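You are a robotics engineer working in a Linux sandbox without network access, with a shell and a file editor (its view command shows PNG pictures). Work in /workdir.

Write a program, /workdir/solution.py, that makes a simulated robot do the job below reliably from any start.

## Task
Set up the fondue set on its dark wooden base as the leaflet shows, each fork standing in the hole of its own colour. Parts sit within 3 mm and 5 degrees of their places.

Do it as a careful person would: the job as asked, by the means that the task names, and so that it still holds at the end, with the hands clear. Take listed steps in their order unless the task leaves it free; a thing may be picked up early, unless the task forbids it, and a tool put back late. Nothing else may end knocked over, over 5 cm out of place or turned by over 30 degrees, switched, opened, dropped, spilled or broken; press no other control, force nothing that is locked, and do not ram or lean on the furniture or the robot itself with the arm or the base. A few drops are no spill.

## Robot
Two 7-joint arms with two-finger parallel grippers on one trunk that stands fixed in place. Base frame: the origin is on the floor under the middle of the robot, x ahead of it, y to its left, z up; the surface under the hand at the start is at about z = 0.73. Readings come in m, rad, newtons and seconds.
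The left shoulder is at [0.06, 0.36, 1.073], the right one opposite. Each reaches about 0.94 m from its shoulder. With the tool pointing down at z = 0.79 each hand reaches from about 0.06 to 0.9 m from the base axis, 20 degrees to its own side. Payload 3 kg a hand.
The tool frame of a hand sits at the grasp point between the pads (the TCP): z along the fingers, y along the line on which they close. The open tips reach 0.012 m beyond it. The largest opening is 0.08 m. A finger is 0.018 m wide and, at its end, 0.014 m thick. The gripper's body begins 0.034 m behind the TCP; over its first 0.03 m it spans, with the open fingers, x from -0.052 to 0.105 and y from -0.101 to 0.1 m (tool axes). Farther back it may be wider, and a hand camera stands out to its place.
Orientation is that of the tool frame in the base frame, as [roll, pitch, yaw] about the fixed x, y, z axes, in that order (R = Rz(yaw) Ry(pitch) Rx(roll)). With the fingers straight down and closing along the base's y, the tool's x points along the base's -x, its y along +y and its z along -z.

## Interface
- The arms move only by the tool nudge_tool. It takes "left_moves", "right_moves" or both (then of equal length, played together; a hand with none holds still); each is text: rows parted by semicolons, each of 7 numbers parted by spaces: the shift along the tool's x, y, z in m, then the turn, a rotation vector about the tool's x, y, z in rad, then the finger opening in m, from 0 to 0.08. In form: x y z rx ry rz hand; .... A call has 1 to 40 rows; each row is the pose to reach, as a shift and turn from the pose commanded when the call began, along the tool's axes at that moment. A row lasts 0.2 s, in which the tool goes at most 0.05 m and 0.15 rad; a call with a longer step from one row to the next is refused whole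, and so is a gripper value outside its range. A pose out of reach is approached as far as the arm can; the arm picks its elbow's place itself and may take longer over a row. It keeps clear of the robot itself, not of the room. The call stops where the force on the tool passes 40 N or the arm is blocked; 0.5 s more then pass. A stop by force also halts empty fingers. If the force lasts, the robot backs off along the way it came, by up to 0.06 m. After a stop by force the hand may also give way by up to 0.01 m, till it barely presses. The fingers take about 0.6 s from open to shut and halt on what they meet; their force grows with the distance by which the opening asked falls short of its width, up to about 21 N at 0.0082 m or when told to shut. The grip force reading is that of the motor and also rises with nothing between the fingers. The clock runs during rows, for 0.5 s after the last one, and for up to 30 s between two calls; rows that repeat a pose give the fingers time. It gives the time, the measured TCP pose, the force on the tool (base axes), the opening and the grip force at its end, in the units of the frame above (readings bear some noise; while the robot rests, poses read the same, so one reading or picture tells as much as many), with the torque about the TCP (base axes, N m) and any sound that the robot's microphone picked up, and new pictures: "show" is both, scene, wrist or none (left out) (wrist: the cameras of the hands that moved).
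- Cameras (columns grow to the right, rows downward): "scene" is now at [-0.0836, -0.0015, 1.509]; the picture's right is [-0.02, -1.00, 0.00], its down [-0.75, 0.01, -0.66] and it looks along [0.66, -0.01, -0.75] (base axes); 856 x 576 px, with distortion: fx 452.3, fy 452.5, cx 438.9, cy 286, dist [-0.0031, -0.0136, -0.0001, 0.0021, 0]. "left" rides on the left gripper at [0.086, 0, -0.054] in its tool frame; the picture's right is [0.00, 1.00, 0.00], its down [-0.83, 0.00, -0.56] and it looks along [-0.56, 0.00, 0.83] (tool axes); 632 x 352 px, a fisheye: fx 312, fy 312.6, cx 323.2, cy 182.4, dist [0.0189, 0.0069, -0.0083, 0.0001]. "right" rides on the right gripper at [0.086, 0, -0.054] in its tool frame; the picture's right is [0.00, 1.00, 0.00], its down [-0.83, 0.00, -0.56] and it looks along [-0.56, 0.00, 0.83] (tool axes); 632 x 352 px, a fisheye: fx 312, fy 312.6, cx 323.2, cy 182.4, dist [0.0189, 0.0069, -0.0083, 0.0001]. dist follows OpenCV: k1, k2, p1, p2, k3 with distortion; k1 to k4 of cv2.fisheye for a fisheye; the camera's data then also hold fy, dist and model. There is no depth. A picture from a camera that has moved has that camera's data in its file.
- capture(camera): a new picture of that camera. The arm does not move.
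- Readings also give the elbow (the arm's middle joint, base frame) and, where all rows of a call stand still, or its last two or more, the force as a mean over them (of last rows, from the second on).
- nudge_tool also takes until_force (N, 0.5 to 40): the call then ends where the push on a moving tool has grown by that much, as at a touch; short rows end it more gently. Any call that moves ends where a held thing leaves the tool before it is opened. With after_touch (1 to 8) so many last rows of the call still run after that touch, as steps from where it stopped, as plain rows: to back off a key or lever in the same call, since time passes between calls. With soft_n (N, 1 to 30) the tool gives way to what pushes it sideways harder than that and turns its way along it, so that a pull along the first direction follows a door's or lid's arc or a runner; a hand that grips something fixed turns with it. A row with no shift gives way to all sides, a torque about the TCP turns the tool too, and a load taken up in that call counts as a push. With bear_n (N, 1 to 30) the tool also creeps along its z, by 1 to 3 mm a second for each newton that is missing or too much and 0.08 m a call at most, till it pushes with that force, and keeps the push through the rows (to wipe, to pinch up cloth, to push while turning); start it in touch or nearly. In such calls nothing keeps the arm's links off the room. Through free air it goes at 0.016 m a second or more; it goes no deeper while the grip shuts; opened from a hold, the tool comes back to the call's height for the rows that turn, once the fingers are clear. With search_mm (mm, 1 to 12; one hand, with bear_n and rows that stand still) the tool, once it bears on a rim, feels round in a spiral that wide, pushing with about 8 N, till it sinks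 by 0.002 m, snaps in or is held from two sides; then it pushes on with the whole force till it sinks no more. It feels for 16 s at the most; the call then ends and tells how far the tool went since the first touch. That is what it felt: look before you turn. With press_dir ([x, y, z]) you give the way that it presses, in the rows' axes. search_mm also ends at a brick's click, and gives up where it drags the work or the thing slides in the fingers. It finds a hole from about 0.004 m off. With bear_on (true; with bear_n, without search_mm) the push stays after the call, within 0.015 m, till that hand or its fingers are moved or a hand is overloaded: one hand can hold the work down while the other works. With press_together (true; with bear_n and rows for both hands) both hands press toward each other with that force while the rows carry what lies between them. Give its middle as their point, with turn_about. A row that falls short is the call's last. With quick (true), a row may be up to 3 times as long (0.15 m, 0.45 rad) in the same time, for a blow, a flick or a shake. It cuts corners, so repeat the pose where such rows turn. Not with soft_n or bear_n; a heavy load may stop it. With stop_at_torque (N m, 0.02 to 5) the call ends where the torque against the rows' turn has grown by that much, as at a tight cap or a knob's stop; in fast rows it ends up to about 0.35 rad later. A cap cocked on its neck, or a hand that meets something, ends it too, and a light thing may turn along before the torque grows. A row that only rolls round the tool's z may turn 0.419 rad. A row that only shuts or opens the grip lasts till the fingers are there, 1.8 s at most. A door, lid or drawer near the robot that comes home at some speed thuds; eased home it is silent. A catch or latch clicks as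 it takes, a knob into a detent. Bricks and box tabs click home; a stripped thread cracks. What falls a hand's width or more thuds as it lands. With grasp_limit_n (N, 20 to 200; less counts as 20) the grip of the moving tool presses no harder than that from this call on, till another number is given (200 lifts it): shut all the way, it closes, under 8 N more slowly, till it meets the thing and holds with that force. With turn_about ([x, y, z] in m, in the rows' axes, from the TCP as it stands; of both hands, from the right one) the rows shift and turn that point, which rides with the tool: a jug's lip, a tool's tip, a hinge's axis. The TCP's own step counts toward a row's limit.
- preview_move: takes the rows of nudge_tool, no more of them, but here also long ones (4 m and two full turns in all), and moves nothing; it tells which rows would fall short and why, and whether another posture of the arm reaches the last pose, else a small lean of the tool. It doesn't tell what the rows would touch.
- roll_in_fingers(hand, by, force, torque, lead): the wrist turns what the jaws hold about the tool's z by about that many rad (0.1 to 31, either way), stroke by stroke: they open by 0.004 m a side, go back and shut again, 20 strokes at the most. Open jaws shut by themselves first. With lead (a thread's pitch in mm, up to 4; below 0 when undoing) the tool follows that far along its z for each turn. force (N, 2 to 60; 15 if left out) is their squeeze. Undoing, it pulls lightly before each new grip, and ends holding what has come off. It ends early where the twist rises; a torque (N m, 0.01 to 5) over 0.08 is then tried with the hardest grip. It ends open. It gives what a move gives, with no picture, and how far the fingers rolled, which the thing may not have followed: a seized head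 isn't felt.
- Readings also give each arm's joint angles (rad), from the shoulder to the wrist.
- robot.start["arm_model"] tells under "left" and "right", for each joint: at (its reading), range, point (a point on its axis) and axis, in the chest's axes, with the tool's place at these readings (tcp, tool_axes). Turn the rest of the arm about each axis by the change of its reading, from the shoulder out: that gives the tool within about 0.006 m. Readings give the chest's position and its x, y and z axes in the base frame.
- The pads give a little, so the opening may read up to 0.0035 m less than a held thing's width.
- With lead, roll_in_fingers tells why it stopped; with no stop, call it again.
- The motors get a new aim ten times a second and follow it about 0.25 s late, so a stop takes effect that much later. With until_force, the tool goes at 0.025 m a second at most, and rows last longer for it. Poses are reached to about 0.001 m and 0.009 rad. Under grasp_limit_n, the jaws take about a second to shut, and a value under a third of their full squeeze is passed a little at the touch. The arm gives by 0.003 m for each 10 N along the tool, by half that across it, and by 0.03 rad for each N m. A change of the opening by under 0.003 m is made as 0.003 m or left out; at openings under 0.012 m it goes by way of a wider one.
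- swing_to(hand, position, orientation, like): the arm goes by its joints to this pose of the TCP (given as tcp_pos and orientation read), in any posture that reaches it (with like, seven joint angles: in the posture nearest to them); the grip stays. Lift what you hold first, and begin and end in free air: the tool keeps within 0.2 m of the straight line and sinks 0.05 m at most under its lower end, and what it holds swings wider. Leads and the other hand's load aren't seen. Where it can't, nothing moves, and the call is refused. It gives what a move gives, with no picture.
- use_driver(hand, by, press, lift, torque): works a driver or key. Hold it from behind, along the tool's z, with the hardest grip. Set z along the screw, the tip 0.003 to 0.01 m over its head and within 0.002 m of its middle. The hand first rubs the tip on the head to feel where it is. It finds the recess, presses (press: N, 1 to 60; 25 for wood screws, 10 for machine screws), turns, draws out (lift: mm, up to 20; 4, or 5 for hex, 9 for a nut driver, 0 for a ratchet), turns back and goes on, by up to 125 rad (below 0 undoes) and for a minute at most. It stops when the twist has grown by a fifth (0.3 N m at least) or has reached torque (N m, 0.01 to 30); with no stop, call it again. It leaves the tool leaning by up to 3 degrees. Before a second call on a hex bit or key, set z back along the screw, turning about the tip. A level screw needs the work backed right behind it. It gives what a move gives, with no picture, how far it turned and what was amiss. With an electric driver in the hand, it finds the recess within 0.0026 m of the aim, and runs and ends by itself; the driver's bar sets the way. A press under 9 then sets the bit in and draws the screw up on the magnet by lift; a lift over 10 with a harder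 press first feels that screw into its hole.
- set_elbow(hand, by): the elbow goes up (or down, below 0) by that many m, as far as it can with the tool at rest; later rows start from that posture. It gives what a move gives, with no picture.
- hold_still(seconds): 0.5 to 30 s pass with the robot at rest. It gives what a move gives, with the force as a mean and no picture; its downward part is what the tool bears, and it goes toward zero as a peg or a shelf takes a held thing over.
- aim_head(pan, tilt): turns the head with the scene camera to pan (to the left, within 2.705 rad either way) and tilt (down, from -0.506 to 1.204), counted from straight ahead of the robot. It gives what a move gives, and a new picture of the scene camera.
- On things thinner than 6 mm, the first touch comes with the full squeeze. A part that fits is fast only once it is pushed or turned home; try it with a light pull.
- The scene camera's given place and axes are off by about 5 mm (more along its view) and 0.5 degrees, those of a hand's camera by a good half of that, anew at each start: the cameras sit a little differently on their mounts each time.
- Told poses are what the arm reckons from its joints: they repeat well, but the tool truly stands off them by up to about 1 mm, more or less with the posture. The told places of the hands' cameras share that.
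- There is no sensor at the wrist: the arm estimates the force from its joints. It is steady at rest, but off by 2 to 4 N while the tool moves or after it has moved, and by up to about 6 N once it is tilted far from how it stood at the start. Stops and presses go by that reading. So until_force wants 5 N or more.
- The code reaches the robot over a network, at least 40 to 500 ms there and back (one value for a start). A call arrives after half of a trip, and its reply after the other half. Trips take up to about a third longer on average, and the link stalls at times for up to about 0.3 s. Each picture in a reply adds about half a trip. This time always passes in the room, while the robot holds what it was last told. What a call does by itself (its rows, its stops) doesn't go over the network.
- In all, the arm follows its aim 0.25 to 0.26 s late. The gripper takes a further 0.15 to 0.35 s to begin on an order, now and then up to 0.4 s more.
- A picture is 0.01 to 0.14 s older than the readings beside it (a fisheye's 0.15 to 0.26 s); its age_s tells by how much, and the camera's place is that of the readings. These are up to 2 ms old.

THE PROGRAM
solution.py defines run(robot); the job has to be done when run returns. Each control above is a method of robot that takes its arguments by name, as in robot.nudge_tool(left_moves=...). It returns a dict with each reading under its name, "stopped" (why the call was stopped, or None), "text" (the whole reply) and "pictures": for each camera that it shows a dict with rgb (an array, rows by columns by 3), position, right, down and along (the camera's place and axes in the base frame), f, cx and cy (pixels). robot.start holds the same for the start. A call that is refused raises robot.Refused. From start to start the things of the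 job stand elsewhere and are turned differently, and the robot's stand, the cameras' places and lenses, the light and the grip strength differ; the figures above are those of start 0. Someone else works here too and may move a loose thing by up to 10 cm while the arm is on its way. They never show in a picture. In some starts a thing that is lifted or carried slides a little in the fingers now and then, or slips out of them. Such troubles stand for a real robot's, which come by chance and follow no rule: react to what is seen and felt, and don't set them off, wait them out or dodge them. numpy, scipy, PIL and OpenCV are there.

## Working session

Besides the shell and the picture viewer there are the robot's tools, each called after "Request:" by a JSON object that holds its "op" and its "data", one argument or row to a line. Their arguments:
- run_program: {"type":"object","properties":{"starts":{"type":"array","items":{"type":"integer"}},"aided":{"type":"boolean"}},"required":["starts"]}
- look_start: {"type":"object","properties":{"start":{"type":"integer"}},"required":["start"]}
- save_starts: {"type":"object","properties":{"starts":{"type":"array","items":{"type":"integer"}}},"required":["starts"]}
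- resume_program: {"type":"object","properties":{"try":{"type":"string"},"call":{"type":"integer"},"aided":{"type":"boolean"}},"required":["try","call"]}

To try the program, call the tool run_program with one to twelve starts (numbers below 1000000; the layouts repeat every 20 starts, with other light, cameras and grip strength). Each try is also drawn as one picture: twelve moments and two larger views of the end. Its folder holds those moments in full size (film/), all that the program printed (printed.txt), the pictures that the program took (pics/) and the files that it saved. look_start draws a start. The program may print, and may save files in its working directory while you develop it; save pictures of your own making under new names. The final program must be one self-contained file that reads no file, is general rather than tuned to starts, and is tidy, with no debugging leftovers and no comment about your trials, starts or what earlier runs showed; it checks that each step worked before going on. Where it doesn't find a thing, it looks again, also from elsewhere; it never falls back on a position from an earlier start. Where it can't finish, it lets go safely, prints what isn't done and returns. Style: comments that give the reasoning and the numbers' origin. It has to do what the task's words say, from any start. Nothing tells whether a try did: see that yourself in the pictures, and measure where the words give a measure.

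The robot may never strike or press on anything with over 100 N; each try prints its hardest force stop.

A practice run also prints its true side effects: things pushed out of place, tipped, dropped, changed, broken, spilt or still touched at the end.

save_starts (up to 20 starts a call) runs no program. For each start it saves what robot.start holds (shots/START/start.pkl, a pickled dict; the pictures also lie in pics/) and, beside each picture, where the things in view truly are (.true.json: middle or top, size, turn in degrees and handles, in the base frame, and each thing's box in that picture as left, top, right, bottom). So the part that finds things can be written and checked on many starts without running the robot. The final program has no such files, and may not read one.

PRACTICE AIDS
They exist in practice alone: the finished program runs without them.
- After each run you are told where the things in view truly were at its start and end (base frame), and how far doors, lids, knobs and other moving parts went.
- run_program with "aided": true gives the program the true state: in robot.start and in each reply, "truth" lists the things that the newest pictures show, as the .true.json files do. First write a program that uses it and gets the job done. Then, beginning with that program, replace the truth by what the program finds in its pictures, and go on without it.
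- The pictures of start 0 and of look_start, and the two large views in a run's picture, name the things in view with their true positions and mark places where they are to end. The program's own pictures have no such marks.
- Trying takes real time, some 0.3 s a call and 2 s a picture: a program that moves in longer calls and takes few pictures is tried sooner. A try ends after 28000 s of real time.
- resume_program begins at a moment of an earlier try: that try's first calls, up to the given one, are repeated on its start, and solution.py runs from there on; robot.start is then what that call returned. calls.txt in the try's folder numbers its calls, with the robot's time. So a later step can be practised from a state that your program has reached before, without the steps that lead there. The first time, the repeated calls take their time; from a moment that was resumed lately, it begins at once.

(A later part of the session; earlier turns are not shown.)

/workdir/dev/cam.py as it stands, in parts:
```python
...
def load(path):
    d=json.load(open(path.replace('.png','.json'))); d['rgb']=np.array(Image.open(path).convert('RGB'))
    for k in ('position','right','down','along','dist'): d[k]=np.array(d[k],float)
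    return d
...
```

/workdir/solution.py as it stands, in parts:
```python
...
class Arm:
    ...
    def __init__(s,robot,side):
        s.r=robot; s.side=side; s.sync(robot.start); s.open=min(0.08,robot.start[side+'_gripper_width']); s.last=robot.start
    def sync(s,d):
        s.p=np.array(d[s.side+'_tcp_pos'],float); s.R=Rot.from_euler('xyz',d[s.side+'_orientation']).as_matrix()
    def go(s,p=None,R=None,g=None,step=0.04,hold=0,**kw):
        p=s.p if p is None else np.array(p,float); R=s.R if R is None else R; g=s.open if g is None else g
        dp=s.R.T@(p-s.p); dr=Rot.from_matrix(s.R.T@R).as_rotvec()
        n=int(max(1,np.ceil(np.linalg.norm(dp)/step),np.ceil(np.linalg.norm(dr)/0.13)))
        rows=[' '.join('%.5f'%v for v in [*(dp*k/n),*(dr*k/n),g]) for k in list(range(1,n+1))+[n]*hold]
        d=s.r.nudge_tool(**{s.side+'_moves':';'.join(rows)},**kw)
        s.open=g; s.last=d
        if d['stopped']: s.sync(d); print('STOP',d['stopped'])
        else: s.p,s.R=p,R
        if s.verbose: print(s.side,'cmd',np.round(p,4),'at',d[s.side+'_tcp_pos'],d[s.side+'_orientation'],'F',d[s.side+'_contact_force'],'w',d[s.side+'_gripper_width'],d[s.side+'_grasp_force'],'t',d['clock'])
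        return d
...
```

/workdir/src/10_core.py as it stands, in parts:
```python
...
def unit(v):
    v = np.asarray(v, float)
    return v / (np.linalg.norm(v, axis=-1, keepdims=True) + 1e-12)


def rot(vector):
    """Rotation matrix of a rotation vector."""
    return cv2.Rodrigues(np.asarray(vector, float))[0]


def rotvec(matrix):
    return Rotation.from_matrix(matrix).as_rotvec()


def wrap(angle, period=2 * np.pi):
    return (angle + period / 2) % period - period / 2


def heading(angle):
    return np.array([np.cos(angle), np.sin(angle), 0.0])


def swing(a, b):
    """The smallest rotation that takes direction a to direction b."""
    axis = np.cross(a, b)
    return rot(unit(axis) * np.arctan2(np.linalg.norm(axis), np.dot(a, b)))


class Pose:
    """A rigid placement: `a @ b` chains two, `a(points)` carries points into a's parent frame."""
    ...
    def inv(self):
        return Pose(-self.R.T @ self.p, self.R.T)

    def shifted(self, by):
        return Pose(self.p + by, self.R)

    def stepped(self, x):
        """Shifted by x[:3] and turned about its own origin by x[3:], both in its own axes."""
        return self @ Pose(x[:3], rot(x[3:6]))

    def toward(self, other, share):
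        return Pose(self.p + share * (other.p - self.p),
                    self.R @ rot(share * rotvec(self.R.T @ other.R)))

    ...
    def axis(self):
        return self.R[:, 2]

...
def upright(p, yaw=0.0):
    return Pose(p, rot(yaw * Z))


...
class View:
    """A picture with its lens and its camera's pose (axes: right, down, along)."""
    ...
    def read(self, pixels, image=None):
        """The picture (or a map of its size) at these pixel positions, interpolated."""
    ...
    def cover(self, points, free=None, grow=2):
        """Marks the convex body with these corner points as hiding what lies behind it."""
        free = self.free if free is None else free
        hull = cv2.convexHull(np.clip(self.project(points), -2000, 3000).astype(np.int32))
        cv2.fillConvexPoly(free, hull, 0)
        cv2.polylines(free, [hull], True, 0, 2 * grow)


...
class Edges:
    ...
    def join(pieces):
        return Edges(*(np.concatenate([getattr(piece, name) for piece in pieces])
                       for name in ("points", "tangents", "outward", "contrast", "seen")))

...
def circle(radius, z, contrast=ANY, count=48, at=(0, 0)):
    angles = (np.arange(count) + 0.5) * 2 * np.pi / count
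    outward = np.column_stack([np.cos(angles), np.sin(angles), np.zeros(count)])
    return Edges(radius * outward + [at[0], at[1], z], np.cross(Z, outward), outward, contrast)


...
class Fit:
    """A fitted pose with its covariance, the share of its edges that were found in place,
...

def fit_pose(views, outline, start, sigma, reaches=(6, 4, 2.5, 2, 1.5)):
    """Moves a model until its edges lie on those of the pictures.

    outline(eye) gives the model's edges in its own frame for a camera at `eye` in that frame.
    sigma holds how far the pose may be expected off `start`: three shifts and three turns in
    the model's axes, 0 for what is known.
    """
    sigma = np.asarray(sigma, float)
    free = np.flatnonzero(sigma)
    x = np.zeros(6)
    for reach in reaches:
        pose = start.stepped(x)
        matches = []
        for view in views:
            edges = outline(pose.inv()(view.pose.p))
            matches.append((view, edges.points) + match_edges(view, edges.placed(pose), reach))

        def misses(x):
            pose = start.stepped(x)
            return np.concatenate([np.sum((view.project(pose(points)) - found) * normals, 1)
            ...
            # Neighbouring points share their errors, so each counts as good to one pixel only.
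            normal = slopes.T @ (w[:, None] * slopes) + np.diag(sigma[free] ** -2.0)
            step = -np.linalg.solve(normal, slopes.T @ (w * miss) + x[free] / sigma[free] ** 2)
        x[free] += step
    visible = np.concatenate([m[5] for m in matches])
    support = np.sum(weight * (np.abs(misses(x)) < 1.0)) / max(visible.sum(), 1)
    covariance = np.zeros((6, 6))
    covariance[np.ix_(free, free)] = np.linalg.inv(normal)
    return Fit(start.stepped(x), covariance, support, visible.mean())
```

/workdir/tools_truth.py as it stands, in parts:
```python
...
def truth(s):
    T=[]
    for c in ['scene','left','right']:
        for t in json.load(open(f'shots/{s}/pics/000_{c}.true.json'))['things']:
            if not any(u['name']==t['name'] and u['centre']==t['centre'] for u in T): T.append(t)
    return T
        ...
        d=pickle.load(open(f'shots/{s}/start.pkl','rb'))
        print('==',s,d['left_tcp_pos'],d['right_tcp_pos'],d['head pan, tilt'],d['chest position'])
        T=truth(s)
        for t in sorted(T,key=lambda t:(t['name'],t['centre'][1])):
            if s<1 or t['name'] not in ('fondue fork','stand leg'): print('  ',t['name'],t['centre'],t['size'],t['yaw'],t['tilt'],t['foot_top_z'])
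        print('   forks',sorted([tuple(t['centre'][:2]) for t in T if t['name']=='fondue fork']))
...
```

View /tmp/a.png

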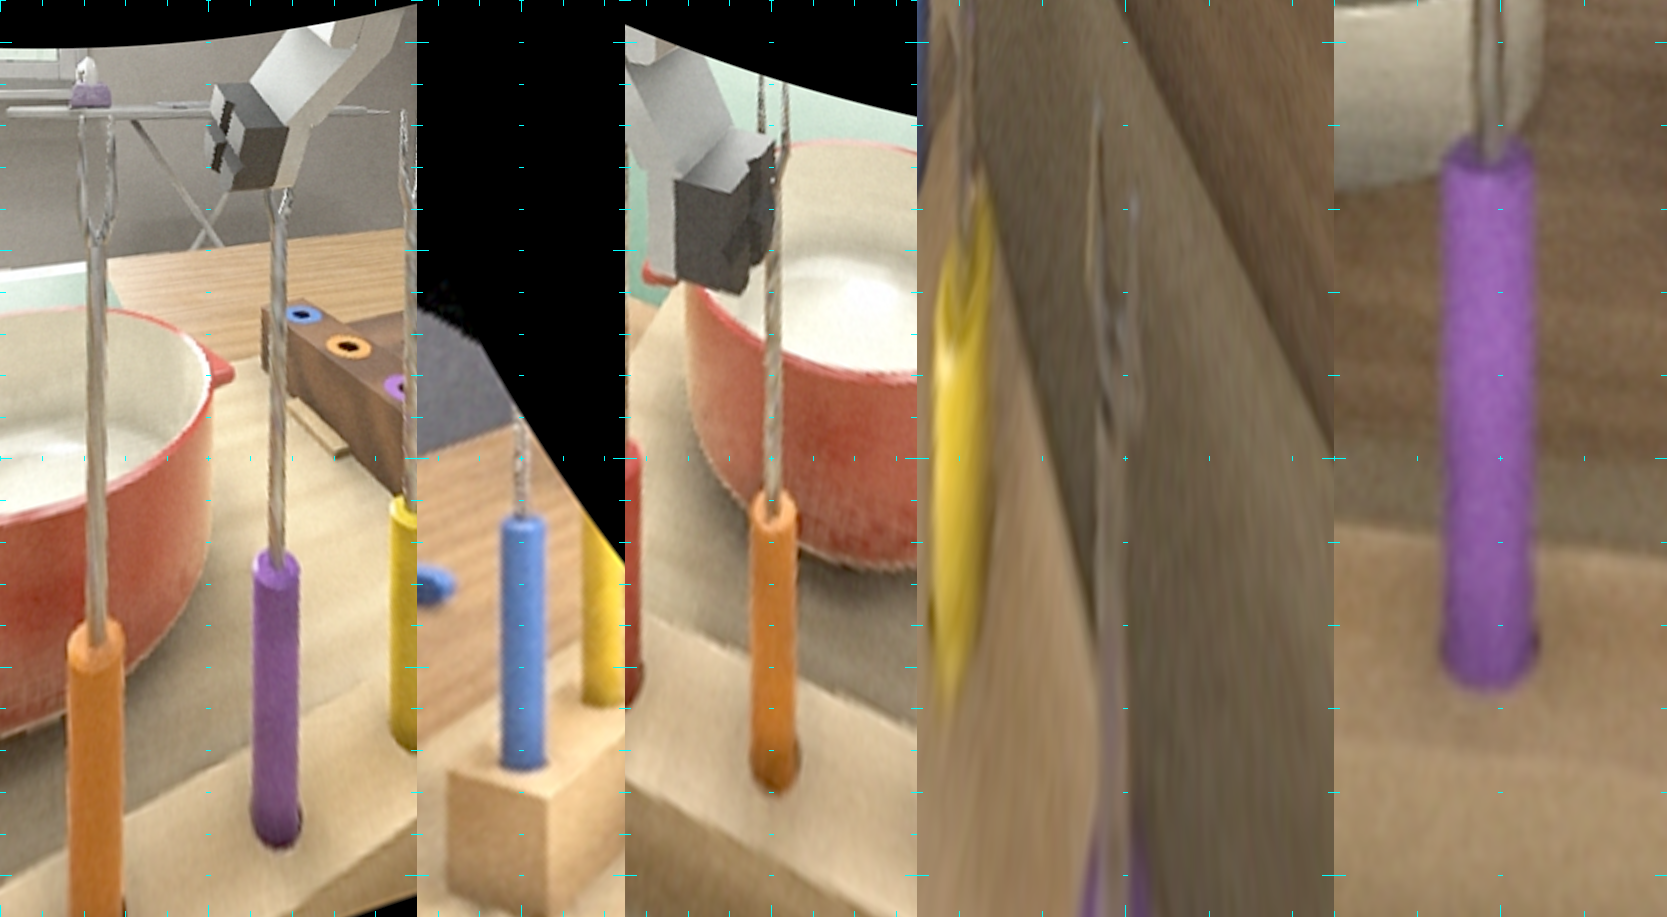

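```bash
cd /workdir
cat > src/20_space.py <<'E'


# ---------------------------------------------------------------------------------------------
# Room to move
# ---------------------------------------------------------------------------------------------

def box_corners(low, high):
    return np.array(list(itertools.product(*zip(low, high))), float)


def box_skin(low, high, gap):
    """Points on the faces of a box, at most `gap` apart."""
    ticks = [np.linspace(a, b, int(np.ceil((b - a) / gap)) + 1) for a, b in zip(low, high)]
    points = np.array(list(itertools.product(*ticks)))
    return points[np.any(np.isclose(points, low) | np.isclose(points, high), 1)]


def tube_skin(inner, outer, z0, z1, gap):
    """Points on the faces of a tube about the z axis, at most `gap` apart."""
    rings = []
    for r in np.linspace(inner, outer, int(np.ceil((outer - inner) / gap)) + 1):
        is_wall = np.isclose(r, outer) or (inner > 0 and np.isclose(r, inner))
        for z in np.linspace(z0, z1, int(np.ceil((z1 - z0) / gap)) + 1 if is_wall else 2):
            rings.append(circle(r, z, count=int(2 * np.pi * r / gap) + 1).points)
    return np.concatenate(rings)


def finger_boxes(opening):
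    """Pad, slanted shank and root of both fingers, in the tool frame."""
    half = opening / 2
    left = [((-0.009, half, -0.009), (0.009, half + 0.014, 0.012)),
            ((-0.010, half + 0.002, -0.020), (0.010, half + 0.020, -0.009)),
            ((-0.010, half + 0.008, -0.034), (0.010, half + 0.027, -0.020))]
    return left + [((a[0], -b[1], a[2]), (b[0], -a[1], b[2])) for a, b in left]


def finger_skin(opening):
    return np.concatenate([box_skin(*box, 0.007) for box in finger_boxes(opening)])


# The hand in its tool frame, measured in side views: body, the box on its back, camera, strut.
PALM = ((-0.024, -0.103, -0.112), (0.024, 0.103, -0.034))
HAND_SKIN = np.concatenate([
    box_skin(*PALM, 0.012),
    box_skin((-0.053, -0.018, -0.082), (-0.025, 0.018, -0.040), 0.012),
    box_skin((0.078, -0.017, -0.082), (0.112, 0.017, -0.046), 0.012),
    box_skin((0.024, -0.007, -0.098), (0.078, 0.007, -0.070), 0.014),
    tube_skin(0.046, 0.046, -0.20, -0.107, 0.016)])

# The clearance that is ample for each group; the wrist's is large because the arm picks its
# elbow's place itself, which moves the wrist by a few cm.
AMPLE_FINGERS, AMPLE_HAND, AMPLE_WRIST = 0.0075, 0.02, 0.04


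class HeightMap:
    """How high the things on the table stand at each place. The hand always comes from above,
    so whatever is under a thing's top counts as solid."""

    CELL = 0.0025
    ORIGIN = np.array([0.0, -1.0])
    SHAPE = (520, 800)

    def __init__(self, level):
        self.heights = np.full(self.SHAPE, level, np.float32)
        self.grown = {}

    def cells(self, points):
        index = np.rint((points[..., :2] - self.ORIGIN) / self.CELL).astype(np.int32)
        return (np.clip(index[..., 0], 0, self.SHAPE[0] - 1),
                np.clip(index[..., 1], 0, self.SHAPE[1] - 1))

    def add(self, points):
        """Raises the map to these surface points, which lie closer together than its cells."""
        np.maximum.at(self.heights, self.cells(points), points[:, 2].astype(np.float32))
        self.grown = {}

    def at(self, points, margin=0.0):
        """The greatest height within `margin` of each point."""
        radius = int(round(margin / self.CELL))
        if radius not in self.grown:
            disc = cv2.getStructuringElement(cv2.MORPH_ELLIPSE, (2 * radius + 1,) * 2)
            self.grown[radius] = cv2.dilate(self.heights, disc)
        return self.grown[radius][self.cells(points)]

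    def room(self, points, ample, ample_above=None):
        """Clearance of each set of points (..., n, 3) as a share of `ample`: 1 at most, and
        below 0 where they are inside something."""
        ample_above = ample_above or ample
        best = np.full(points.shape[:-2], -np.inf)
        for share in (0.33, 0.67, 1.0):
            above = np.min(points[..., 2] - self.at(points, share * ample), -1)
            best = np.maximum(best, np.minimum(share, above / ample_above))
        return best


def carried(points, p, R):
    """Tool-frame points at each of many tool poses."""
    return np.matmul(points.astype(np.float32), np.swapaxes(R, -1, -2).astype(np.float32)) \
        + p[..., None, :].astype(np.float32)


# ---------------------------------------------------------------------------------------------
# Arms
# ---------------------------------------------------------------------------------------------

DOWN = np.diag([-1.0, 1.0, -1.0])
FULL_OPENING = 0.08
# Lengths from the arm model: TCP to the wrist's level, the wrist's sideways step, shoulder to
# elbow, elbow to wrist, and the angle by which the forearm's axis misses the elbow.
WRIST_BACK, WRIST_STEP, UPPER_ARM, FOREARM, FOREARM_SKEW = 0.207, 0.088, 0.3266, 0.3928, 0.2116
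LONGEST_REACH = 0.708           # 11 mm short of the stretched arm
WRIST_RADIUS = 0.056


def tool_turn(yaw, lean=0.0):
    """Fingers down, camera behind them when seen along `yaw`; lean tips them away from it."""
    return rot(yaw * Z) @ rot(-lean * Y) @ DOWN


class Posture:
    """Where wrist and forearm stand for tool poses (p, R), with the elbow up."""

    def __init__(self, arm, p, R):
        z = R[..., 2]
        hub = p - WRIST_BACK * z
        outward = unit((hub - arm.shoulder) * [1, 1, 0])
        forearm = unit(outward - 0.5 * Z)
        for _ in range(4):
            step = unit(forearm - np.sum(forearm * z, -1, keepdims=True) * z)
            wrist = hub - WRIST_STEP * step
            reach = np.linalg.norm(wrist - arm.shoulder, axis=-1, keepdims=True)
            ahead = (wrist - arm.shoulder) / reach
            up = unit(Z - ahead[..., 2:] * ahead)
            cosine = (FOREARM ** 2 + reach ** 2 - UPPER_ARM ** 2) / (2 * FOREARM * reach)
            slope = np.arccos(np.clip(cosine, -1, 1)) + FOREARM_SKEW
            forearm = np.cos(slope) * ahead - np.sin(slope) * up
        self.wrist, self.forearm, self.reach = wrist, forearm, reach[..., 0]
        self.hinge = np.cross(z, step)
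        self.bend = (np.arccos(np.clip(np.sum(forearm * z, -1), -1, 1))
                     * np.sign(np.sum(step * outward, -1)))
        # The last joint reads 0 with the camera toward the wrist; the two arms are mirrored.
        roll = arm.mirror * np.arctan2(np.sum(step * R[..., 1], -1), -np.sum(step * R[..., 0], -1))
        middle, half_range = np.mean(arm.roll_range), np.ptp(arm.roll_range) / 2
        self.roll = middle + wrap(roll - middle)
        # 1 is comfortable and 0 the limit: of the arm's length, of folding it (0.26 m), of the
        # wrist coming straight (its two rolls then line up), and of the last joint's range.
        self.ease = np.minimum.reduce([
            (LONGEST_REACH - self.reach) / 0.03, (self.reach - 0.26) / 0.04,
            (self.bend - 0.25) / 0.2, (half_range - 0.25 - np.abs(self.roll - middle)) / 0.2,
            np.ones_like(self.reach)])

    def skin(self):
        """Points on the underside of the wrist and of the forearm's last 0.24 m."""
        centres = [self.wrist + a * self.hinge - b * self.forearm
                   for a, b in itertools.product((-0.045, 0, 0.045), (0, 0.06, 0.12, 0.18, 0.24))]
        dome = np.concatenate([circle(np.sin(t), -np.cos(t), count=n).points
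                               for t, n in ((0, 1), (0.5, 6), (1.0, 10), (1.5, 12))])
        points = np.stack(centres, -2)[..., None, :] + WRIST_RADIUS * dome
        return points.reshape(self.wrist.shape[:-1] + (-1, 3)).astype(np.float32)


class Arm:
    """One arm with its hand camera. Rows count from the pose last commanded, so that pose (aim)
    is kept beside the measured one (pose)."""

    def __init__(self, robot, side):
        self.robot, self.side = robot, side
        self.mirror = 1 if side == "left" else -1
        start = robot.start
        model = start["arm_model"][side]
        self.shoulder = np.add(start["chest position"], model["point"][0])
        self.roll_range = model["range"][6]
        self.take_readings(start)
        self.aim = self.pose
        self.opening = FULL_OPENING
        self.mount_error = Pose()

    def take_readings(self, reply):
        self.reply = reply
        angles = reply[self.side + "_orientation"]
        self.pose = Pose(reply[self.side + "_tcp_pos"],
                         Rotation.from_euler("xyz", angles).as_matrix())
        self.force = np.array(reply[self.side + "_contact_force"], float)
        self.width = reply[self.side + "_gripper_width"]

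    def run(self, poses, opening=None, **options):
        """Plays these poses as rows. Gives why it ended early, or None."""
        self.opening = self.opening if opening is None else float(np.clip(opening, 0, FULL_OPENING))
        poses = list(poses)
        while poses:
            steps = [self.aim.inv() @ pose for pose in poses[:40]]
            turns = [rotvec(step.R) for step in steps]
            # A rotation vector flips at half a turn, so a call ends well before that.
            count = next((i for i, t in enumerate(turns) if np.linalg.norm(t) > 2.6), len(turns))
            rows = [" ".join(f"{v:.6f}" for v in (*step.p, *turn, self.opening))
                    for step, turn in zip(steps[:count], turns)]
            last = count == len(poses)
            given = {k: v for k, v in options.items() if last or k != "show"}
            reply = self.robot.nudge_tool(**{self.side + "_moves": ";".join(rows)}, **given)
            self.take_readings(reply)
            self.aim, poses = poses[count - 1], poses[count:]
            trouble = reply["stopped"] or ("out of reach" if "out of reach" in reply["text"] else None)
            if trouble or "bear_n" in options or "soft_n" in options:
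                self.aim = self.pose
                return trouble
        return None

    def glide(self, goal, stride=0.03, rest=0, **options):
        """A straight move at `stride` m a row, then `rest` rows that stand still."""
        angle = np.linalg.norm(rotvec(self.aim.R.T @ goal.R))
        count = int(max(np.linalg.norm(goal.p - self.aim.p) / stride,
                        angle / min(0.12, 8 * stride))) + 1
        rows = [self.aim.toward(goal, (i + 1) / count) for i in range(count)]
        return self.run(rows + [goal] * rest, **options)

    def set_opening(self, opening, **options):
        return self.run([self.aim] * 3, opening, **options)

    def view(self):
        """The hand camera's picture, from the last reply if it came with one."""
        picture = self.reply.get("pictures", {}).get(self.side)
        if picture is None:
            picture = self.robot.capture(camera=self.side)["pictures"][self.side]
        view = View(picture)
        view.pose, view.tool = view.told @ self.mount_error, self.pose
        for box in finger_boxes(self.width):
            view.cover(self.pose(box_corners(*box)), grow=4)
        view.cover(self.pose(box_skin(PALM[0], (0.024, 0.0, -0.034), 0.03)))
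        view.cover(self.pose(box_skin((-0.024, 0.0, -0.112), PALM[1], 0.03)))
        return view

    def room(self, heights, p, R, opening, finger_heights=None):
        """Clearance of fingers, hand and wrist at many tool poses, as a share of ample."""
        fingers = carried(finger_skin(opening), p, R)
        return np.minimum.reduce([
            (finger_heights or heights).room(fingers, AMPLE_FINGERS, 0.003),
            heights.room(carried(HAND_SKIN, p, R), AMPLE_HAND, 0.012),
            heights.room(Posture(self, p, R).skin(), AMPLE_WRIST)])
E
cat > /tmp/t.py <<'E'
import pickle
exec(open('/workdir/src/10_core.py').read()); exec(open('/workdir/src/20_space.py').read())
log=pickle.load(open('/workdir/runs/006_start0/log.pkl','rb'))
class Rb: start=pickle.load(open('/workdir/shots/0/start.pkl','rb'))
print(len(HAND_SKIN),len(finger_skin(0.05)))
def fk(side,q):
    m=Rb.start['arm_model'][side]; T=Pose(Rb.start['chest position']); pts=[]
    for j in range(7):
        pts.append(T(m['point'][j])); R=rot(unit(m['axis'][j])*(q[j]-m['at'][j])); T=T@Pose(np.array(m['point'][j])-R@m['point'][j],R)
    return pts,T(m['tcp'])
for i in (0,3,5,7,13,15,16,20,23,24,26,28,29,31,36,37,38):
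    tag,side,d,c=log[i]; A=Arm(Rb,side); A.take_readings(d); q=d[side+'_joint angles']
    P=Posture(A,A.pose.p,A.pose.R); pts,t=fk(side,q)
    print(i,side,'wrist err',np.round((P.wrist-pts[4])*1e3),'reach %.3f %.3f'%(P.reach,np.linalg.norm(pts[4]-A.shoulder)),'q6 %.2f %.2f q7 %.2f %.2f ease %.2f'%(P.bend,q[5],P.roll,q[6],P.ease),np.round((A.pose.inv()(c['position']))*1e3,1))
E
python3 /tmp/t.py
```

```text
753 288
0 left wrist err [ 0.  0. -0.] reach 0.544 0.544 q6 1.35 1.34 q7 1.74 -1.74 ease 0.45 [ 86.3   0.  -54.4]
3 right wrist err [-1.  2. -0.] reach 0.604 0.604 q6 1.03 1.03 q7 -0.39 0.42 ease 1.00 [ 86.9   0.  -54.1]
5 right wrist err [ 2. -4. -1.] reach 0.604 0.604 q6 1.03 1.03 q7 -1.89 1.84 ease 1.00 [ 86.4  -0.8 -54. ]
7 right wrist err [-4.  8. -0.] reach 0.604 0.604 q6 1.03 1.04 q7 1.11 -1.00 ease 1.00 [ 86.2   0.6 -53.8]
13 right wrist err [-1.  2.  1.] reach 0.620 0.620 q6 1.44 1.44 q7 -0.34 0.37 ease 1.00 [ 86.3   0.3 -53.5]
15 right wrist err [-0.  4.  1.] reach 0.559 0.558 q6 0.87 0.85 q7 -0.03 0.09 ease 1.00 [ 86.5   0.2 -53.7]
16 right wrist err [-1.  1. -1.] reach 0.645 0.645 q6 1.28 1.28 q7 -0.63 0.64 ease 1.00 [ 86.9   0.2 -54.1]
20 right wrist err [-5. 11. -0.] reach 0.476 0.477 q6 0.59 0.61 q7 -3.48 -2.65 ease -0.42 [ 85.9   0.  -54. ]
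23 right wrist err [-1. 14.  0.] reach 0.476 0.477 q6 0.47 0.48 q7 -3.20 -2.92 ease 0.99 [ 85.8  -0.  -53.8]
24 left wrist err [-7. -9. -0.] reach 0.673 0.674 q6 1.20 1.22 q7 -0.58 0.71 ease 1.00 [ 85.8  -0.  -54.1]
26 left wrist err [-11. -13.  -0.] reach 0.673 0.675 q6 1.20 1.25 q7 0.92 -0.72 ease 1.00 [ 86.2   0.  -54.4]
28 left wrist err [0. 1. 0.] reach 0.673 0.673 q6 1.20 1.20 q7 -2.08 2.07 ease 1.00 [ 86.2  -0.3 -54.1]
29 left wrist err [-3. -4.  1.] reach 0.714 0.714 q6 1.73 1.72 q7 -0.62 0.69 ease -0.19 [ 86.1  -0.1 -54.8]
31 left wrist err [-1. -1. -0.] reach 0.719 0.719 q6 1.43 1.42 q7 -0.69 0.71 ease -0.38 [ 85.6   0.2 -54.1]
36 left wrist err [ 38. -47.  24.] reach 0.391 0.338 q6 0.18 0.08 q7 1.11 -0.36 ease -0.37 [ 85.3  -0.5 -54.5]
37 left wrist err [109.  12.  60.] reach 0.374 0.268 q6 -0.19 -0.06 q7 -2.27 0.70 ease -2.20 [ 85.8  -0.1 -54. ]
38 left wrist err [4. 6. 0.] reach 0.361 0.361 q6 0.64 0.64 q7 -0.62 0.55 ease 1.00 [ 85.7  -0.1 -54.5]
```

```bash
cd /workdir; sed -i 's/self.mirror = 1 if side == "left" else -1/self.mirror = -1 if side == "left" else 1/' src/20_space.py; cat > /tmp/t.py <<'E'
import pickle
exec(open('/workdir/src/10_core.py').read()); exec(open('/workdir/src/20_space.py').read())
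log=pickle.load(open('/workdir/runs/006_start0/log.pkl','rb'))
class Rb: start=pickle.load(open('/workdir/shots/0/start.pkl','rb'))
a=np.arctan2(0.086,0.1265)
for i in list(range(3,24))+list(range(24,33)):
    tag,side,d,c=log[i]; A=Arm(Rb,side); A.take_readings(d)
    M=Pose([0.086,0,-0.054],np.column_stack([[0,1,0],[-np.cos(a),0,-np.sin(a)],[-np.sin(a),0,np.cos(a)]]))
    t=View(c).told@M.inv()
    print(i,side[0],np.round(A.pose.p,2),'world',np.round((t.p-A.pose.p)*1e3,1),'tool',np.round(A.pose.inv()(t.p)*1e3,1),'rot',np.round(rotvec(A.pose.R.T@t.R)*1e3,1))
E
python3 /tmp/t.py
```

```text
3 r [ 0.69 -0.1   0.98] world [-0.9  0.1  0.2] tool [ 0.9  0.1 -0.2] rot [ 0.9 -0.6 -1.8]
4 r [ 0.69 -0.1   0.98] world [-0.6  0.2 -0.2] tool [ 0.6 -0.3  0.2] rot [-0.8 -0.5 -1.7]
5 r [ 0.69 -0.1   0.98] world [-0.6  0.4 -0.1] tool [ 0.5 -0.5  0.1] rot [-0.9  0.8 -2. ]
6 r [ 0.69 -0.1   0.98] world [-0.9  0.2 -0.1] tool [0.5 0.7 0.1] rot [ 1.4 -1.5 -1. ]
7 r [ 0.69 -0.1   0.98] world [-0.5 -0.1 -0.2] tool [0.1 0.5 0.2] rot [ 1.3 -0.4 -0.3]
8 r [ 0.69 -0.1   0.9 ] world [-0.6 -0.1  0.3] tool [ 0.6 -0.1 -0.3] rot [-0.5 -1.8 -2.2]
9 r [ 0.69 -0.1   0.9 ] world [-0.7  0.1 -0. ] tool [ 0.5 -0.5  0. ] rot [-0.3 -0.9 -0.7]
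10 r [ 0.69 -0.1   0.9 ] world [-0.5  0.2  0.1] tool [ 0.2 -0.5 -0.1] rot [-0.1 -0.8 -1.6]
11 r [ 0.69 -0.1   0.9 ] world [-0.6 -0.3 -0.1] tool [0.6 0.2 0.1] rot [-0.4 -0.1 -1.5]
12 r [ 0.69 -0.1   0.9 ] world [-0.7 -0.6  0.1] tool [ 0.7  0.6 -0.1] rot [ 1.   0.1 -0.9]
13 r [ 0.62 -0.1   0.97] world [-0.5  0.4 -0.3] tool [0.4 0.4 0.5] rot [-0.6  0.6 -0.9]
14 r [ 0.74 -0.1   0.95] world [-0.9  0.2  0.1] tool [ 0.9  0.2 -0.3] rot [-0.6 -0.4  1. ]
15 r [ 0.68 -0.15  0.97] world [-0.5  0.3 -0.2] tool [0.5 0.3 0.3] rot [ 0.2 -0.4 -1.4]
16 r [ 0.68 -0.05  0.97] world [-1.   0.3 -0. ] tool [ 1.   0.2 -0.1] rot [ 0.1  0.6 -0.6]
17 r [ 0.68 -0.05  0.97] world [-0.7  0.2  0.3] tool [ 0.7  0.1 -0.3] rot [-0.   0.6 -0.6]
18 r [ 0.68 -0.05  0.97] world [-0.7  0.2  0.3] tool [ 0.7  0.1 -0.3] rot [-0.1  0.7 -0.7]
19 r [ 0.68 -0.05  0.97] world [-0.7  0.2  0.3] tool [ 0.7  0.1 -0.3] rot [-0.   0.6 -0.6]
20 r [ 0.6  -0.2   0.86] world [-0.1 -0.2 -0. ] tool [-0.1  0.2  0. ] rot [-0.4 -0.5 -1.9]
21 r [ 0.56 -0.07  0.87] world [-0.3 -0.3 -0.1] tool [-0.3  0.3  0.1] rot [-1.2  0.  -1.4]
22 r [ 0.55 -0.05  0.81] world [-0.5 -0.2  0.1] tool [-0.5  0.2 -0.1] rot [-1.2 -0.4 -1.5]
23 r [ 0.62 -0.35  0.8 ] world [-0.2 -0.2 -0.2] tool [-0.2  0.2  0.2] rot [-1.4 -0.1 -1.9]
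24 l [ 0.69 -0.05  0.98] world [ 0.2 -0.   0.1] tool [-0.2 -0.  -0.1] rot [-0.1 -0.5 -0.1]
25 l [ 0.69 -0.05  0.98] world [0.2 0.3 0.3] tool [ 0.1  0.3 -0.3] rot [-1.   0.6 -1.4]
26 l [ 0.69 -0.05  0.98] world [0.1 0.3 0.3] tool [ 0.2  0.2 -0.3] rot [-0.3  0.4 -1.2]
27 l [ 0.69 -0.05  0.98] world [0.1 0.  0.3] tool [-0.1 -0.  -0.3] rot [ 0.9 -0.9 -0.2]
28 l [ 0.69 -0.05  0.98] world [ 0.1 -0.2  0.2] tool [ 0.2 -0.2 -0.2] rot [-1.  -0.8 -0.7]
29 l [ 0.62 -0.1   0.97] world [0.3 0.  0.8] tool [ 0.1  0.  -0.9] rot [-1.7 -0.7 -0.2]
30 l [ 0.74 -0.1   0.95] world [ 0.3 -0.   0.5] tool [-0.3 -0.  -0.4] rot [ 0.7 -0.2 -0.8]
31 l [ 0.72 -0.12  0.96] world [0.4 0.1 0.1] tool [-0.4  0.1 -0.1] rot [ 1.1  0.3 -0.4]
32 l [ 0.72 -0.02  0.94] world [0.5 0.2 0.5] tool [-0.6 -0.1 -0.5] rot [-0.3  0.2 -1.2]
```

```bash
cd /workdir; python3 - <<'E'
import re
s=open('src/20_space.py').read()
s=s.replace('''WRIST_RADIUS = 0.056
''','''WRIST_RADIUS = 0.056
# The hand camera's nominal place on the tool: it looks 34.2 degrees back toward the fingers.
CAMERA_MOUNT = Pose((0.086, 0, -0.054), rot(-0.5971 * Y) @ rot(np.pi / 2 * Z))
''')
s=s.replace('''        self.mount_error = Pose()
''','''        self.mount_error = Pose()
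        self.camera_offsets = []
''')
s=s.replace('''        view.pose, view.tool = view.told @ self.mount_error, self.pose
        for box in finger_boxes(self.width):
            view.cover(self.pose(box_corners(*box)), grow=4)
        view.cover(self.pose(box_skin(PALM[0], (0.024, 0.0, -0.034), 0.03)))
        view.cover(self.pose(box_skin((-0.024, 0.0, -0.112), PALM[1], 0.03)))
        return view
''','''        # The camera's told place is steadier than the pose reading but stands a fraction of a mm
        # off it, so the tool's pose is taken from the camera, less the mean of that offset.
        tool = view.told @ CAMERA_MOUNT.inv()
        self.camera_offsets.append(tool.p - self.pose.p)
        view.tool = tool.shifted(-np.mean(self.camera_offsets[-12:], 0))
        view.pose = view.tool @ CAMERA_MOUNT @ self.mount_error
        for box in finger_boxes(self.width):
            view.cover(view.tool(box_corners(*box)), grow=4)
        for y in np.arange(-0.103, 0.1, 0.026):
            view.cover(view.tool(box_corners((-0.02, y, -0.09), (0.02, y + 0.026, -0.034))))
        return view
''')
open('src/20_space.py','w').write(s)
s=open('src/10_core.py').read()
s=s.replace("def fit_pose(views, outline, start, sigma, reaches=(6, 4, 2.5, 2, 1.5)):","def fit_pose(views, outline, start, sigma, reaches=(6, 4, 2.5, 2, 1.5), frame=None):")
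s=s.replace("""three shifts and three turns in
    the model's axes, 0 for what is known.
    \"\"\"
""","""three shifts and three turns in
    the axes of `frame` (the model's own if left out), 0 for what is known.
    \"\"\"
    frame = frame or start
    relative = frame.inv() @ start
""")
s=s.replace("pose = start.stepped(x)","pose = frame.stepped(x) @ relative").replace("Fit(start.stepped(x),","Fit(frame.stepped(x) @ relative,")
open('src/10_core.py','w').write(s)
E
cat > src/30_kit.py <<'E'


# ---------------------------------------------------------------------------------------------
# The kit. Sizes were measured in close views and by touch; each part's frame has its origin in
# the middle of its underside and z along its axis.
# ---------------------------------------------------------------------------------------------

DECK, BLOCK_TOP, BOARD_THICKNESS = 0.020, 0.045, 0.009
FORK_HOLES = np.array([[x, y, BLOCK_TOP] for x in (-0.127, 0.127) for y in (0.05, 0.0, -0.05)])
LEG_HOLES = np.array([0.059 * heading(a) + DECK * Z for a in np.radians([90, 210, 330])])
PAINT_RADIUS, FORK_HOLE_RADIUS, LEG_HOLE_RADIUS, RECESS_RADIUS = 0.013, 0.006, 0.0041, 0.029
FINE = 0.002                    # spacing of the points that fill the height map


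def box_top(low, high):
    xs, ys = (np.linspace(a, b, int((b - a) / FINE) + 2) for a, b in zip(low, high[:2]))
    grid = np.stack(np.meshgrid(xs, ys), -1).reshape(-1, 2)
    return np.column_stack([grid, np.full(len(grid), high[2])])


# The base, and the board on which it lies in a nest of battens, in the base's frame.
BOARD = ((-0.42, -0.093), (0.42, 0.217, 0.0))
FORK_RACK = ((0.167, 0.139), (0.413, 0.165, 0.030))
LEG_RACK = ((-0.158, 0.149), (-0.032, 0.175, 0.011))
FIXTURES = np.concatenate([box_top(*box) for box in (
    BOARD, FORK_RACK, LEG_RACK,
    ((-0.155, -0.085), (0.155, 0.085, 0.006)),
    ((-0.145, -0.075), (0.145, 0.075, DECK)),
    ((-0.145, -0.075), (-0.109, 0.075, BLOCK_TOP)), ((0.109, -0.075), (0.145, 0.075, BLOCK_TOP)),
    ((-0.369, -0.088), (-0.361, 0.052, 0.008)), ((-0.299, -0.088), (-0.291, 0.052, 0.008)))])

# The leaflet leans back on its stand; its frame has y toward its reader.
LEAFLET_FOOT, LEAFLET_TOP, LEAFLET_HALF = np.array([0, 0.096, 0]), np.array([0, 0.026, 0.265]), 0.21


class Kind:
    """A sort of part: its shape, its look and how it is held."""

    tubes = ()                  # (inner radius, outer radius, bottom, top)
    boxes = ()
    period = 0.0                # the turn after which it fits its place again; 0 if round
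    grip_radius = 0.0           # where the TCP stands: 0 on the axis, else astride a wall
    grip_height = 0.0
    grip_width = 0.0
    opening = FULL_OPENING
    most_lean = np.radians(45)
    sink = 0.0                  # how far it goes into what holds it

    def __init__(self):
        self.name = type(self).__name__.lower()
        self.surface, self.skin = self.points(FINE), self.points(0.008)
        self.height = self.surface[:, 2].max()
        self.radius = max(tube[1] for tube in self.tubes)

    def points(self, gap):
        return np.concatenate([tube_skin(*tube, gap) for tube in self.tubes]
                              + [box_skin(*box, gap) for box in self.boxes])

    def grips(self):
        """Tool poses in the part's frame; turned about the part's axis they give all others."""
        leans = np.radians(np.arange(-45, 46, 7.5))
        sides = (1, -1) if self.grip_radius else (0,)
        return [Pose((0, side * self.grip_radius, self.grip_height), tool_turn(0, lean))
                for side in sides for lean in leans if abs(lean) <= self.most_lean + 1e-6]

    def can_grip_at(self, tool):
        return True


class Cup(Kind):
    tubes = ((0.025, 0.028, 0.0, 0.036), (0.0, 0.025, 0.0, 0.003))
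    grip_height, grip_width, opening, sink = 0.030, 0.056, 0.076, 0.012


class Crown(Kind):
    tubes = ((0.0, 0.024, 0.0, 0.006), (0.0, 0.029, 0.006, 0.010), (0.0105, 0.0145, 0.010, 0.024))
    grip_height, grip_width, opening, sink = 0.0245, 0.029, 0.052, 0.006
    most_lean = np.radians(30)

    def grips(self):
        # A leaning finger's corner reaches lower, and must stay above the flange.
        return [g.shifted((0.009 * abs(g.axis[0]) + 0.012 * (abs(g.axis[2]) - 1)) * Z)
                for g in super().grips()]


class Leg(Kind):
    tubes = ((0.0, 0.00375, 0.0, 0.087), (0.0, 0.0073, 0.008, 0.079))
    grip_height, grip_width, opening, sink = 0.069, 0.0146, 0.030, 0.008


class Ring(Kind):
    tubes = ((0.046, 0.071, 0.0, 0.009),)
    period = 2 * np.pi / 3
    grip_radius, grip_height, grip_width, opening, sink = 0.0585, 0.009, 0.025, 0.044, 0.008
    most_lean = np.radians(22.5)


class Pot(Kind):
    tubes = ((0.0715, 0.075, 0.005, 0.079), (0.0, 0.0715, 0.0, 0.009))
    boxes = (((-0.019, 0.074, 0.050), (0.019, 0.092, 0.060)),
             ((-0.019, -0.092, 0.050), (0.019, -0.074, 0.060)))
    period = np.pi
    grip_radius, grip_height, grip_width, opening, sink = 0.0733, 0.068, 0.004, 0.030, 0.005
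    most_lean = np.radians(22.5)

    def can_grip_at(self, tool):
        return abs(tool.p[0]) > 0.034         # beside the handles


class Collar(Kind):
    tubes = ((0.040, 0.070, 0.0, 0.005), (0.040, 0.076, 0.005, 0.008), (0.040, 0.043, 0.008, 0.024))
    grip_radius, grip_height, grip_width, opening, sink = 0.0415, 0.0225, 0.003, 0.026, 0.005
    most_lean = np.radians(22.5)

    def grips(self):
        return [g.shifted((0.009 * abs(g.axis[0]) + 0.012 * (abs(g.axis[2]) - 1)) * Z)
                for g in super().grips()]


class Fork(Kind):
    tubes = ((0.0, 0.0055, 0.0, 0.088), (0.0, 0.0021, 0.088, 0.165))
    boxes = (((-0.005, -0.001, 0.165), (0.005, 0.001, 0.194)),)
    period = np.pi
    grip_height, grip_width, opening, sink = 0.170, 0.010, 0.026, 0.030

    def can_grip_at(self, tool):
        return abs(tool.R[0, 1]) > 0.999


CUP, CROWN, LEG, RING, POT, COLLAR, FORK = Cup(), Crown(), Leg(), Ring(), Pot(), Collar(), Fork()
E
cat > dev/aided1.py <<'E'
import pickle
class Part:
    def __init__(s,kind,pose): s.kind,s.pose=kind,pose
TURNS=np.radians(np.arange(0,360,7.5))
class Job:
    def __init__(s,robot):
        s.robot=robot; s.arms=[Arm(robot,'left'),Arm(robot,'right')]; s.log=[]
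        T=robot.start['truth']
        b=[t for t in T if t['name']=='pot ring'][0]; yaw=np.radians(b['yaw'])
        s.base=upright([*b['centre'][:2],0.739],yaw)@Pose([0.33,0.018,0])
        s.leaflet=s.base@upright([-0.2,0.327,-0.009],np.pi)
        K={'burner cup':CUP,'burner crown':CROWN,'stand leg':LEG,'pot ring':RING,'cheese pot':POT,'splash collar':COLLAR,'fondue fork':FORK}
        s.parts=[]
        for t in T:
            if t['name'] in K:
                k=K[t['name']]; R=rot(np.radians(t['yaw'])*Z)
                if t['tilt']>3: R=rot(s.base.R[:,0]*np.radians(t['tilt'])*(-1 if s.base.inv()(t['centre'])[1]>0.1 else 1))@R
                s.parts.append(Part(k,Pose(np.array(t['centre'])-R[:,2]*k.height/2,R)))
    def heights(s,skip=None):
        H=HeightMap(0.73); H.add(s.base(FIXTURES))
        g=box_top((-0.21,-0.097),(0.21,0.096,0)); g[:,2]=np.interp(g[:,1],[-0.097,0.02,0.026,0.096],[0.01,0.265,0.265,0.0]); H.add(s.leaflet(g))
        for p in s.parts:
            if p is not skip: H.add(p.pose(p.kind.surface))
        return H
    def scores(s,arm,kind,pose,H,opening):
        G=[upright((0,0,0),a)@g for g in kind.grips() for a in TURNS]
        T=[pose@g for g in G]; p=np.array([t.p for t in T]); R=np.array([t.R for t in T])
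        sc=Posture(arm,p,R).ease; ok=sc>0
        sc[ok]=np.minimum(sc[ok],arm.room(H,p[ok],R[ok],opening))
        sc[[not kind.can_grip_at(g) for g in G]]=-9
        return sc.reshape(-1,len(TURNS)),G
    def plan(s,part,seat):
        H=s.heights(part); k=part.kind; best=None; n=len(TURNS)
        for arm in s.arms:
            a,G=s.scores(arm,k,part.pose,H,k.opening); b,_=s.scores(arm,k,seat,H,k.grip_width+0.012)
            i,j=np.meshgrid(np.arange(n),np.arange(n),indexing='ij')
            allowed=np.abs(wrap(TURNS[j]-TURNS[i],k.period))<1e-3 if k.period else np.ones((n,n),bool)
            for gi,g in enumerate(k.grips()):
                lean=np.arccos(-g.axis[2])
                ya=np.array([np.abs(Posture(arm,(part.pose@x).p,(part.pose@x).R).roll) for x in G[gi*n:gi*n+n]]); yb=np.array([np.abs(Posture(arm,(seat@x).p,(seat@x).R).roll) for x in G[gi*n:gi*n+n]])
                m=np.minimum(a[gi][i],b[gi][j]); v=m+0.15*(a[gi][i]+b[gi][j])-0.5*lean-0.03*(ya[i]+yb[j]); v[~allowed]=-99
                u=np.unravel_index(np.argmax(v),v.shape)
                if best is None or v[u]>best[0]: best=(v[u],a[gi][u[0]],b[gi][u[1]],arm,G[gi*n+u[0]],seat@upright((0,0,0),TURNS[u[1]]-TURNS[u[0]]),lean)
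        print(k.name,'plan %.2f %.2f'%best[1:3],best[3].side,'lean %.0f'%np.degrees(best[6]))
        return best[3:6]
    def path(s,arm,A,B,top):
        def split(T):
            sw=swing(-Z,T.axis); L=sw.T@T.R@DOWN; return rotvec(sw),np.arctan2(L[1,0],L[0,0])
        (sa,ya),(sb,yb)=split(A),split(B)
        ra,rb=Posture(arm,A.p,A.R).roll,Posture(arm,B.p,B.R).roll
        bear=lambda T:np.arctan2(*(T.p-arm.shoulder)[1::-1])
        exp=-arm.mirror*(rb-ra)+bear(B)-bear(A); yb=ya+exp+wrap(yb-ya-exp)
        a=np.array([*A.p[:2],max(top,A.p[2])]); b=np.array([*B.p[:2],max(top,B.p[2])])
        out=[Pose(p,A.R) for p in np.linspace(A.p,a,int((a[2]-A.p[2])/0.025)+2)[1:]]
        n=int(max(np.linalg.norm(b-a)/0.03,(abs(yb-ya)+np.linalg.norm(sb-sa))/0.12))+1
        for t in np.arange(1,n+1)/n: out.append(Pose(a+t*(b-a),rot(sa+t*(sb-sa))@rot((ya+t*(yb-ya))*Z)@DOWN))
        return out+[Pose(p,B.R) for p in np.linspace(b,B.p,int((b[2]-B.p[2])/0.025)+2)[1:]]
    def travel(s,arm,goal,held=None,grip=None,**kw):
        H=s.heights(held); best=None
        for top in np.arange(min(arm.aim.p[2],goal.p[2]),1.25,0.02):
            P=s.path(arm,arm.aim,goal,top); p=np.array([t.p for t in P]); R=np.array([t.R for t in P])
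            r=arm.room(H,p,R,arm.opening)
            if held: r=np.minimum(r,H.room(carried(grip.inv()(held.kind.skin),p,R),0.015,0.01))
            need=min(r[0],r[-1],1)
            if best is None or r.min()>best[0]+1e-3: best=(r.min(),P,top)
            if r.min()>=need-0.01: break
        t=arm.run(best[1]+[goal]*2,**kw)
        if t or best[0]<0.5: print('travel',best[0],best[2],t)
    def shot(s,arm,tag):
        v=arm.view(); r=arm.reply
        s.log.append((tag,arm.side,{k:x for k,x in r.items() if k!='pictures'},r['pictures'][arm.side],arm.aim.p,arm.aim.R))
        pickle.dump(s.log,open('log.pkl','wb'))
    def say(s,arm,tag,part=None):
        r=arm.reply; e=arm.aim.inv()@arm.pose
        print('  ',tag,'z %.4f'%arm.pose.p[2],'err',np.round((arm.pose.p-arm.aim.p)*1e3,1),np.round(rotvec(e.R)*1e3),'F',arm.force,'T',r[arm.side+'_torque'],'w',arm.width,r[arm.side+'_grasp_force'],r['stopped'] or '',[l for l in r['text'].split('\n') if 'sound' in l or 'hear' in l or 'micro' in l] or '')
    def move(s,part,seat):
        k=part.kind; arm,G,seat=s.plan(part,seat)
        for o in s.arms:
            if o is not arm:
                park=Pose([0.42,0.55*np.sign(o.shoulder[1]),1.12],tool_turn(0))
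                if np.linalg.norm(o.aim.p-park.p)>0.02: s.travel(o,park)
        pick=part.pose@G
        s.travel(arm,pick.shifted(part.pose.axis*0.07),show='wrist'); s.shot(arm,k.name+' pre')
        arm.set_opening(k.opening)
        arm.glide(pick.shifted(part.pose.axis*0.02),0.015); arm.glide(pick,0.005,rest=1,until_force=8)
        arm.run([arm.aim]*5,0.0,show='wrist'); s.say(arm,'grip'); s.shot(arm,k.name+' grip')
        arm.glide(pick.shifted(Z*(0.05)),0.01,rest=3,show='wrist'); s.say(arm,'lift'); s.shot(arm,k.name+' lift')
        place=seat@G
        s.travel(arm,place.shifted(Z*(k.sink+0.012)),part,G,show='wrist'); s.say(arm,'hover'); s.shot(arm,k.name+' hover')
        arm.glide(place.shifted(Z*(k.sink+0.003)),0.005)
        t=arm.glide(place.shifted(-0.008*Z),0.0015,until_force=6,show='wrist'); s.say(arm,'down %.1f'%((arm.pose.p[2]-place.p[2])*1e3)); s.shot(arm,k.name+' down')
        if arm.pose.p[2]-place.p[2]>k.sink*0.6:
            arm.run([arm.aim]*5,bear_n=10,search_mm=4,press_dir=list(arm.aim.R.T@-Z)); s.say(arm,'search %.1f'%((arm.pose.p[2]-place.p[2])*1e3)); print([l for l in arm.reply['text'].split('\n') if not l.startswith(('left_','right_','chest','head','clock'))])
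        arm.set_opening(min(k.grip_width+0.014,0.08)); part.pose=seat
        arm.glide(arm.aim.shifted(0.06*Z),0.015,rest=2,show='wrist'); s.shot(arm,k.name+' after')
        arm.set_opening(0.08 if k is not FORK else 0.03)
        print('   truth',[(t['centre'],t['yaw'],t['tilt']) for t in arm.reply['truth'] if k.name in t['name'] and np.linalg.norm(np.array(t['centre'][:2])-seat.p[:2])<0.03 and 'ring' not in t['name'].replace(k.name,'')],np.round(seat.p+Z*k.height/2,4))
def run(robot):
    J=Job(robot); of=lambda k:[p for p in J.parts if p.kind is k]
    S=lambda p,yaw=0:J.base@upright(p,yaw)
    J.move(of(CUP)[0],S([0,0,0.008])); J.move(of(CROWN)[0],S([0,0,0.038]))
    for p,h in zip(of(LEG),LEG_HOLES[::-1]): J.move(p,S([*h[:2],0.012]))
    J.move(of(RING)[0],S([0,0,0.091])); J.move(of(POT)[0],S([0,0,0.095])); J.move(of(COLLAR)[0],S([0,0,0.169]))
    F=sorted(of(FORK),key=lambda p:J.base.inv()(p.pose.p)[0])
    for f,h in ((4,2),(1,1),(0,5)): J.move(F[f],S([*FORK_HOLES[h,:2],0.015]))
E
cat src/10_core.py src/20_space.py src/30_kit.py dev/aided1.py > solution.py
cat > /tmp/t.py <<'E'
import pickle,time,sys
sys.path.insert(0,'/workdir'); from tools_truth import truth
exec(open('/workdir/solution.py').read())
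print(np.round(CAMERA_MOUNT.R.T,3))
for st in (0,):
    class Rb: start=pickle.load(open(f'/workdir/shots/{st}/start.pkl','rb'))
    Rb.start['truth']=truth(st)
    def mv(s,part,seat):
        t=time.time(); arm,G,seat=s.plan(part,seat); print('   ',np.round((part.pose@G).p,3),np.round((part.pose@G).R[:,0],2),np.round((seat@G).p,3),np.round((seat@G).R[:,0],2),'%.1fs'%(time.time()-t)); part.pose=seat
    Job.move=mv; run(Rb)
E
python3 /tmp/t.py
```

```text
[[ 0.     1.     0.   ]
 [-0.827  0.    -0.562]
 [-0.562  0.     0.827]]
cup plan 1.00 1.00 right lean 15
    [0.444 0.09  0.766] [-0.77 -0.64  0.06] [ 0.677 -0.1    0.777] [-0.89 -0.37  0.26] 0.6s
crown plan 1.00 1.00 right lean 23
    [ 0.525 -0.07   0.766] [-0.8  -0.46  0.38] [ 0.677 -0.1    0.804] [-0.85 -0.35  0.38] 0.4s
leg plan 1.00 1.00 right lean 23
    [ 0.515 -0.15   0.812] [-0.73 -0.56  0.38] [ 0.706 -0.049  0.82 ] [-0.73  0.56  0.38] 0.6s
leg plan 1.00 1.00 right lean 23
    [ 0.515 -0.195  0.812] [-0.73 -0.56  0.38] [ 0.706 -0.151  0.82 ] [-0.73 -0.56  0.38] 0.6s
leg plan 1.00 1.00 right lean 23
    [ 0.515 -0.24   0.812] [-0.89 -0.24  0.38] [ 0.618 -0.1    0.82 ] [-0.85 -0.35  0.38] 0.6sTraceback (most recent call last):
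  File "/tmp/t.py", line 10, in <module>
    Job.move=mv; run(Rb)
                 ~~~^^^^
  File "<string>", line 779, in run
  File "/tmp/t.py", line 9, in mv
    t=time.time(); arm,G,seat=s.plan(part,seat); print('   ',np.round((part.pose@G).p,3),np.round((part.pose@G).R[:,0],2),np.round((seat@G).p,3),np.round((seat@G).R[:,0],2),'%.1fs'%(time.time()-t)); part.pose=seat
                              ~~~~~~^^^^^^^^^^^
  File "<string>", line 711, in plan
  File "<string>", line 705, in scores
  File "<string>", line 546, in room
  File "<string>", line 461, in skin
ValueError: cannot reshape array of size 0 into shape (0,newaxis,3)
```

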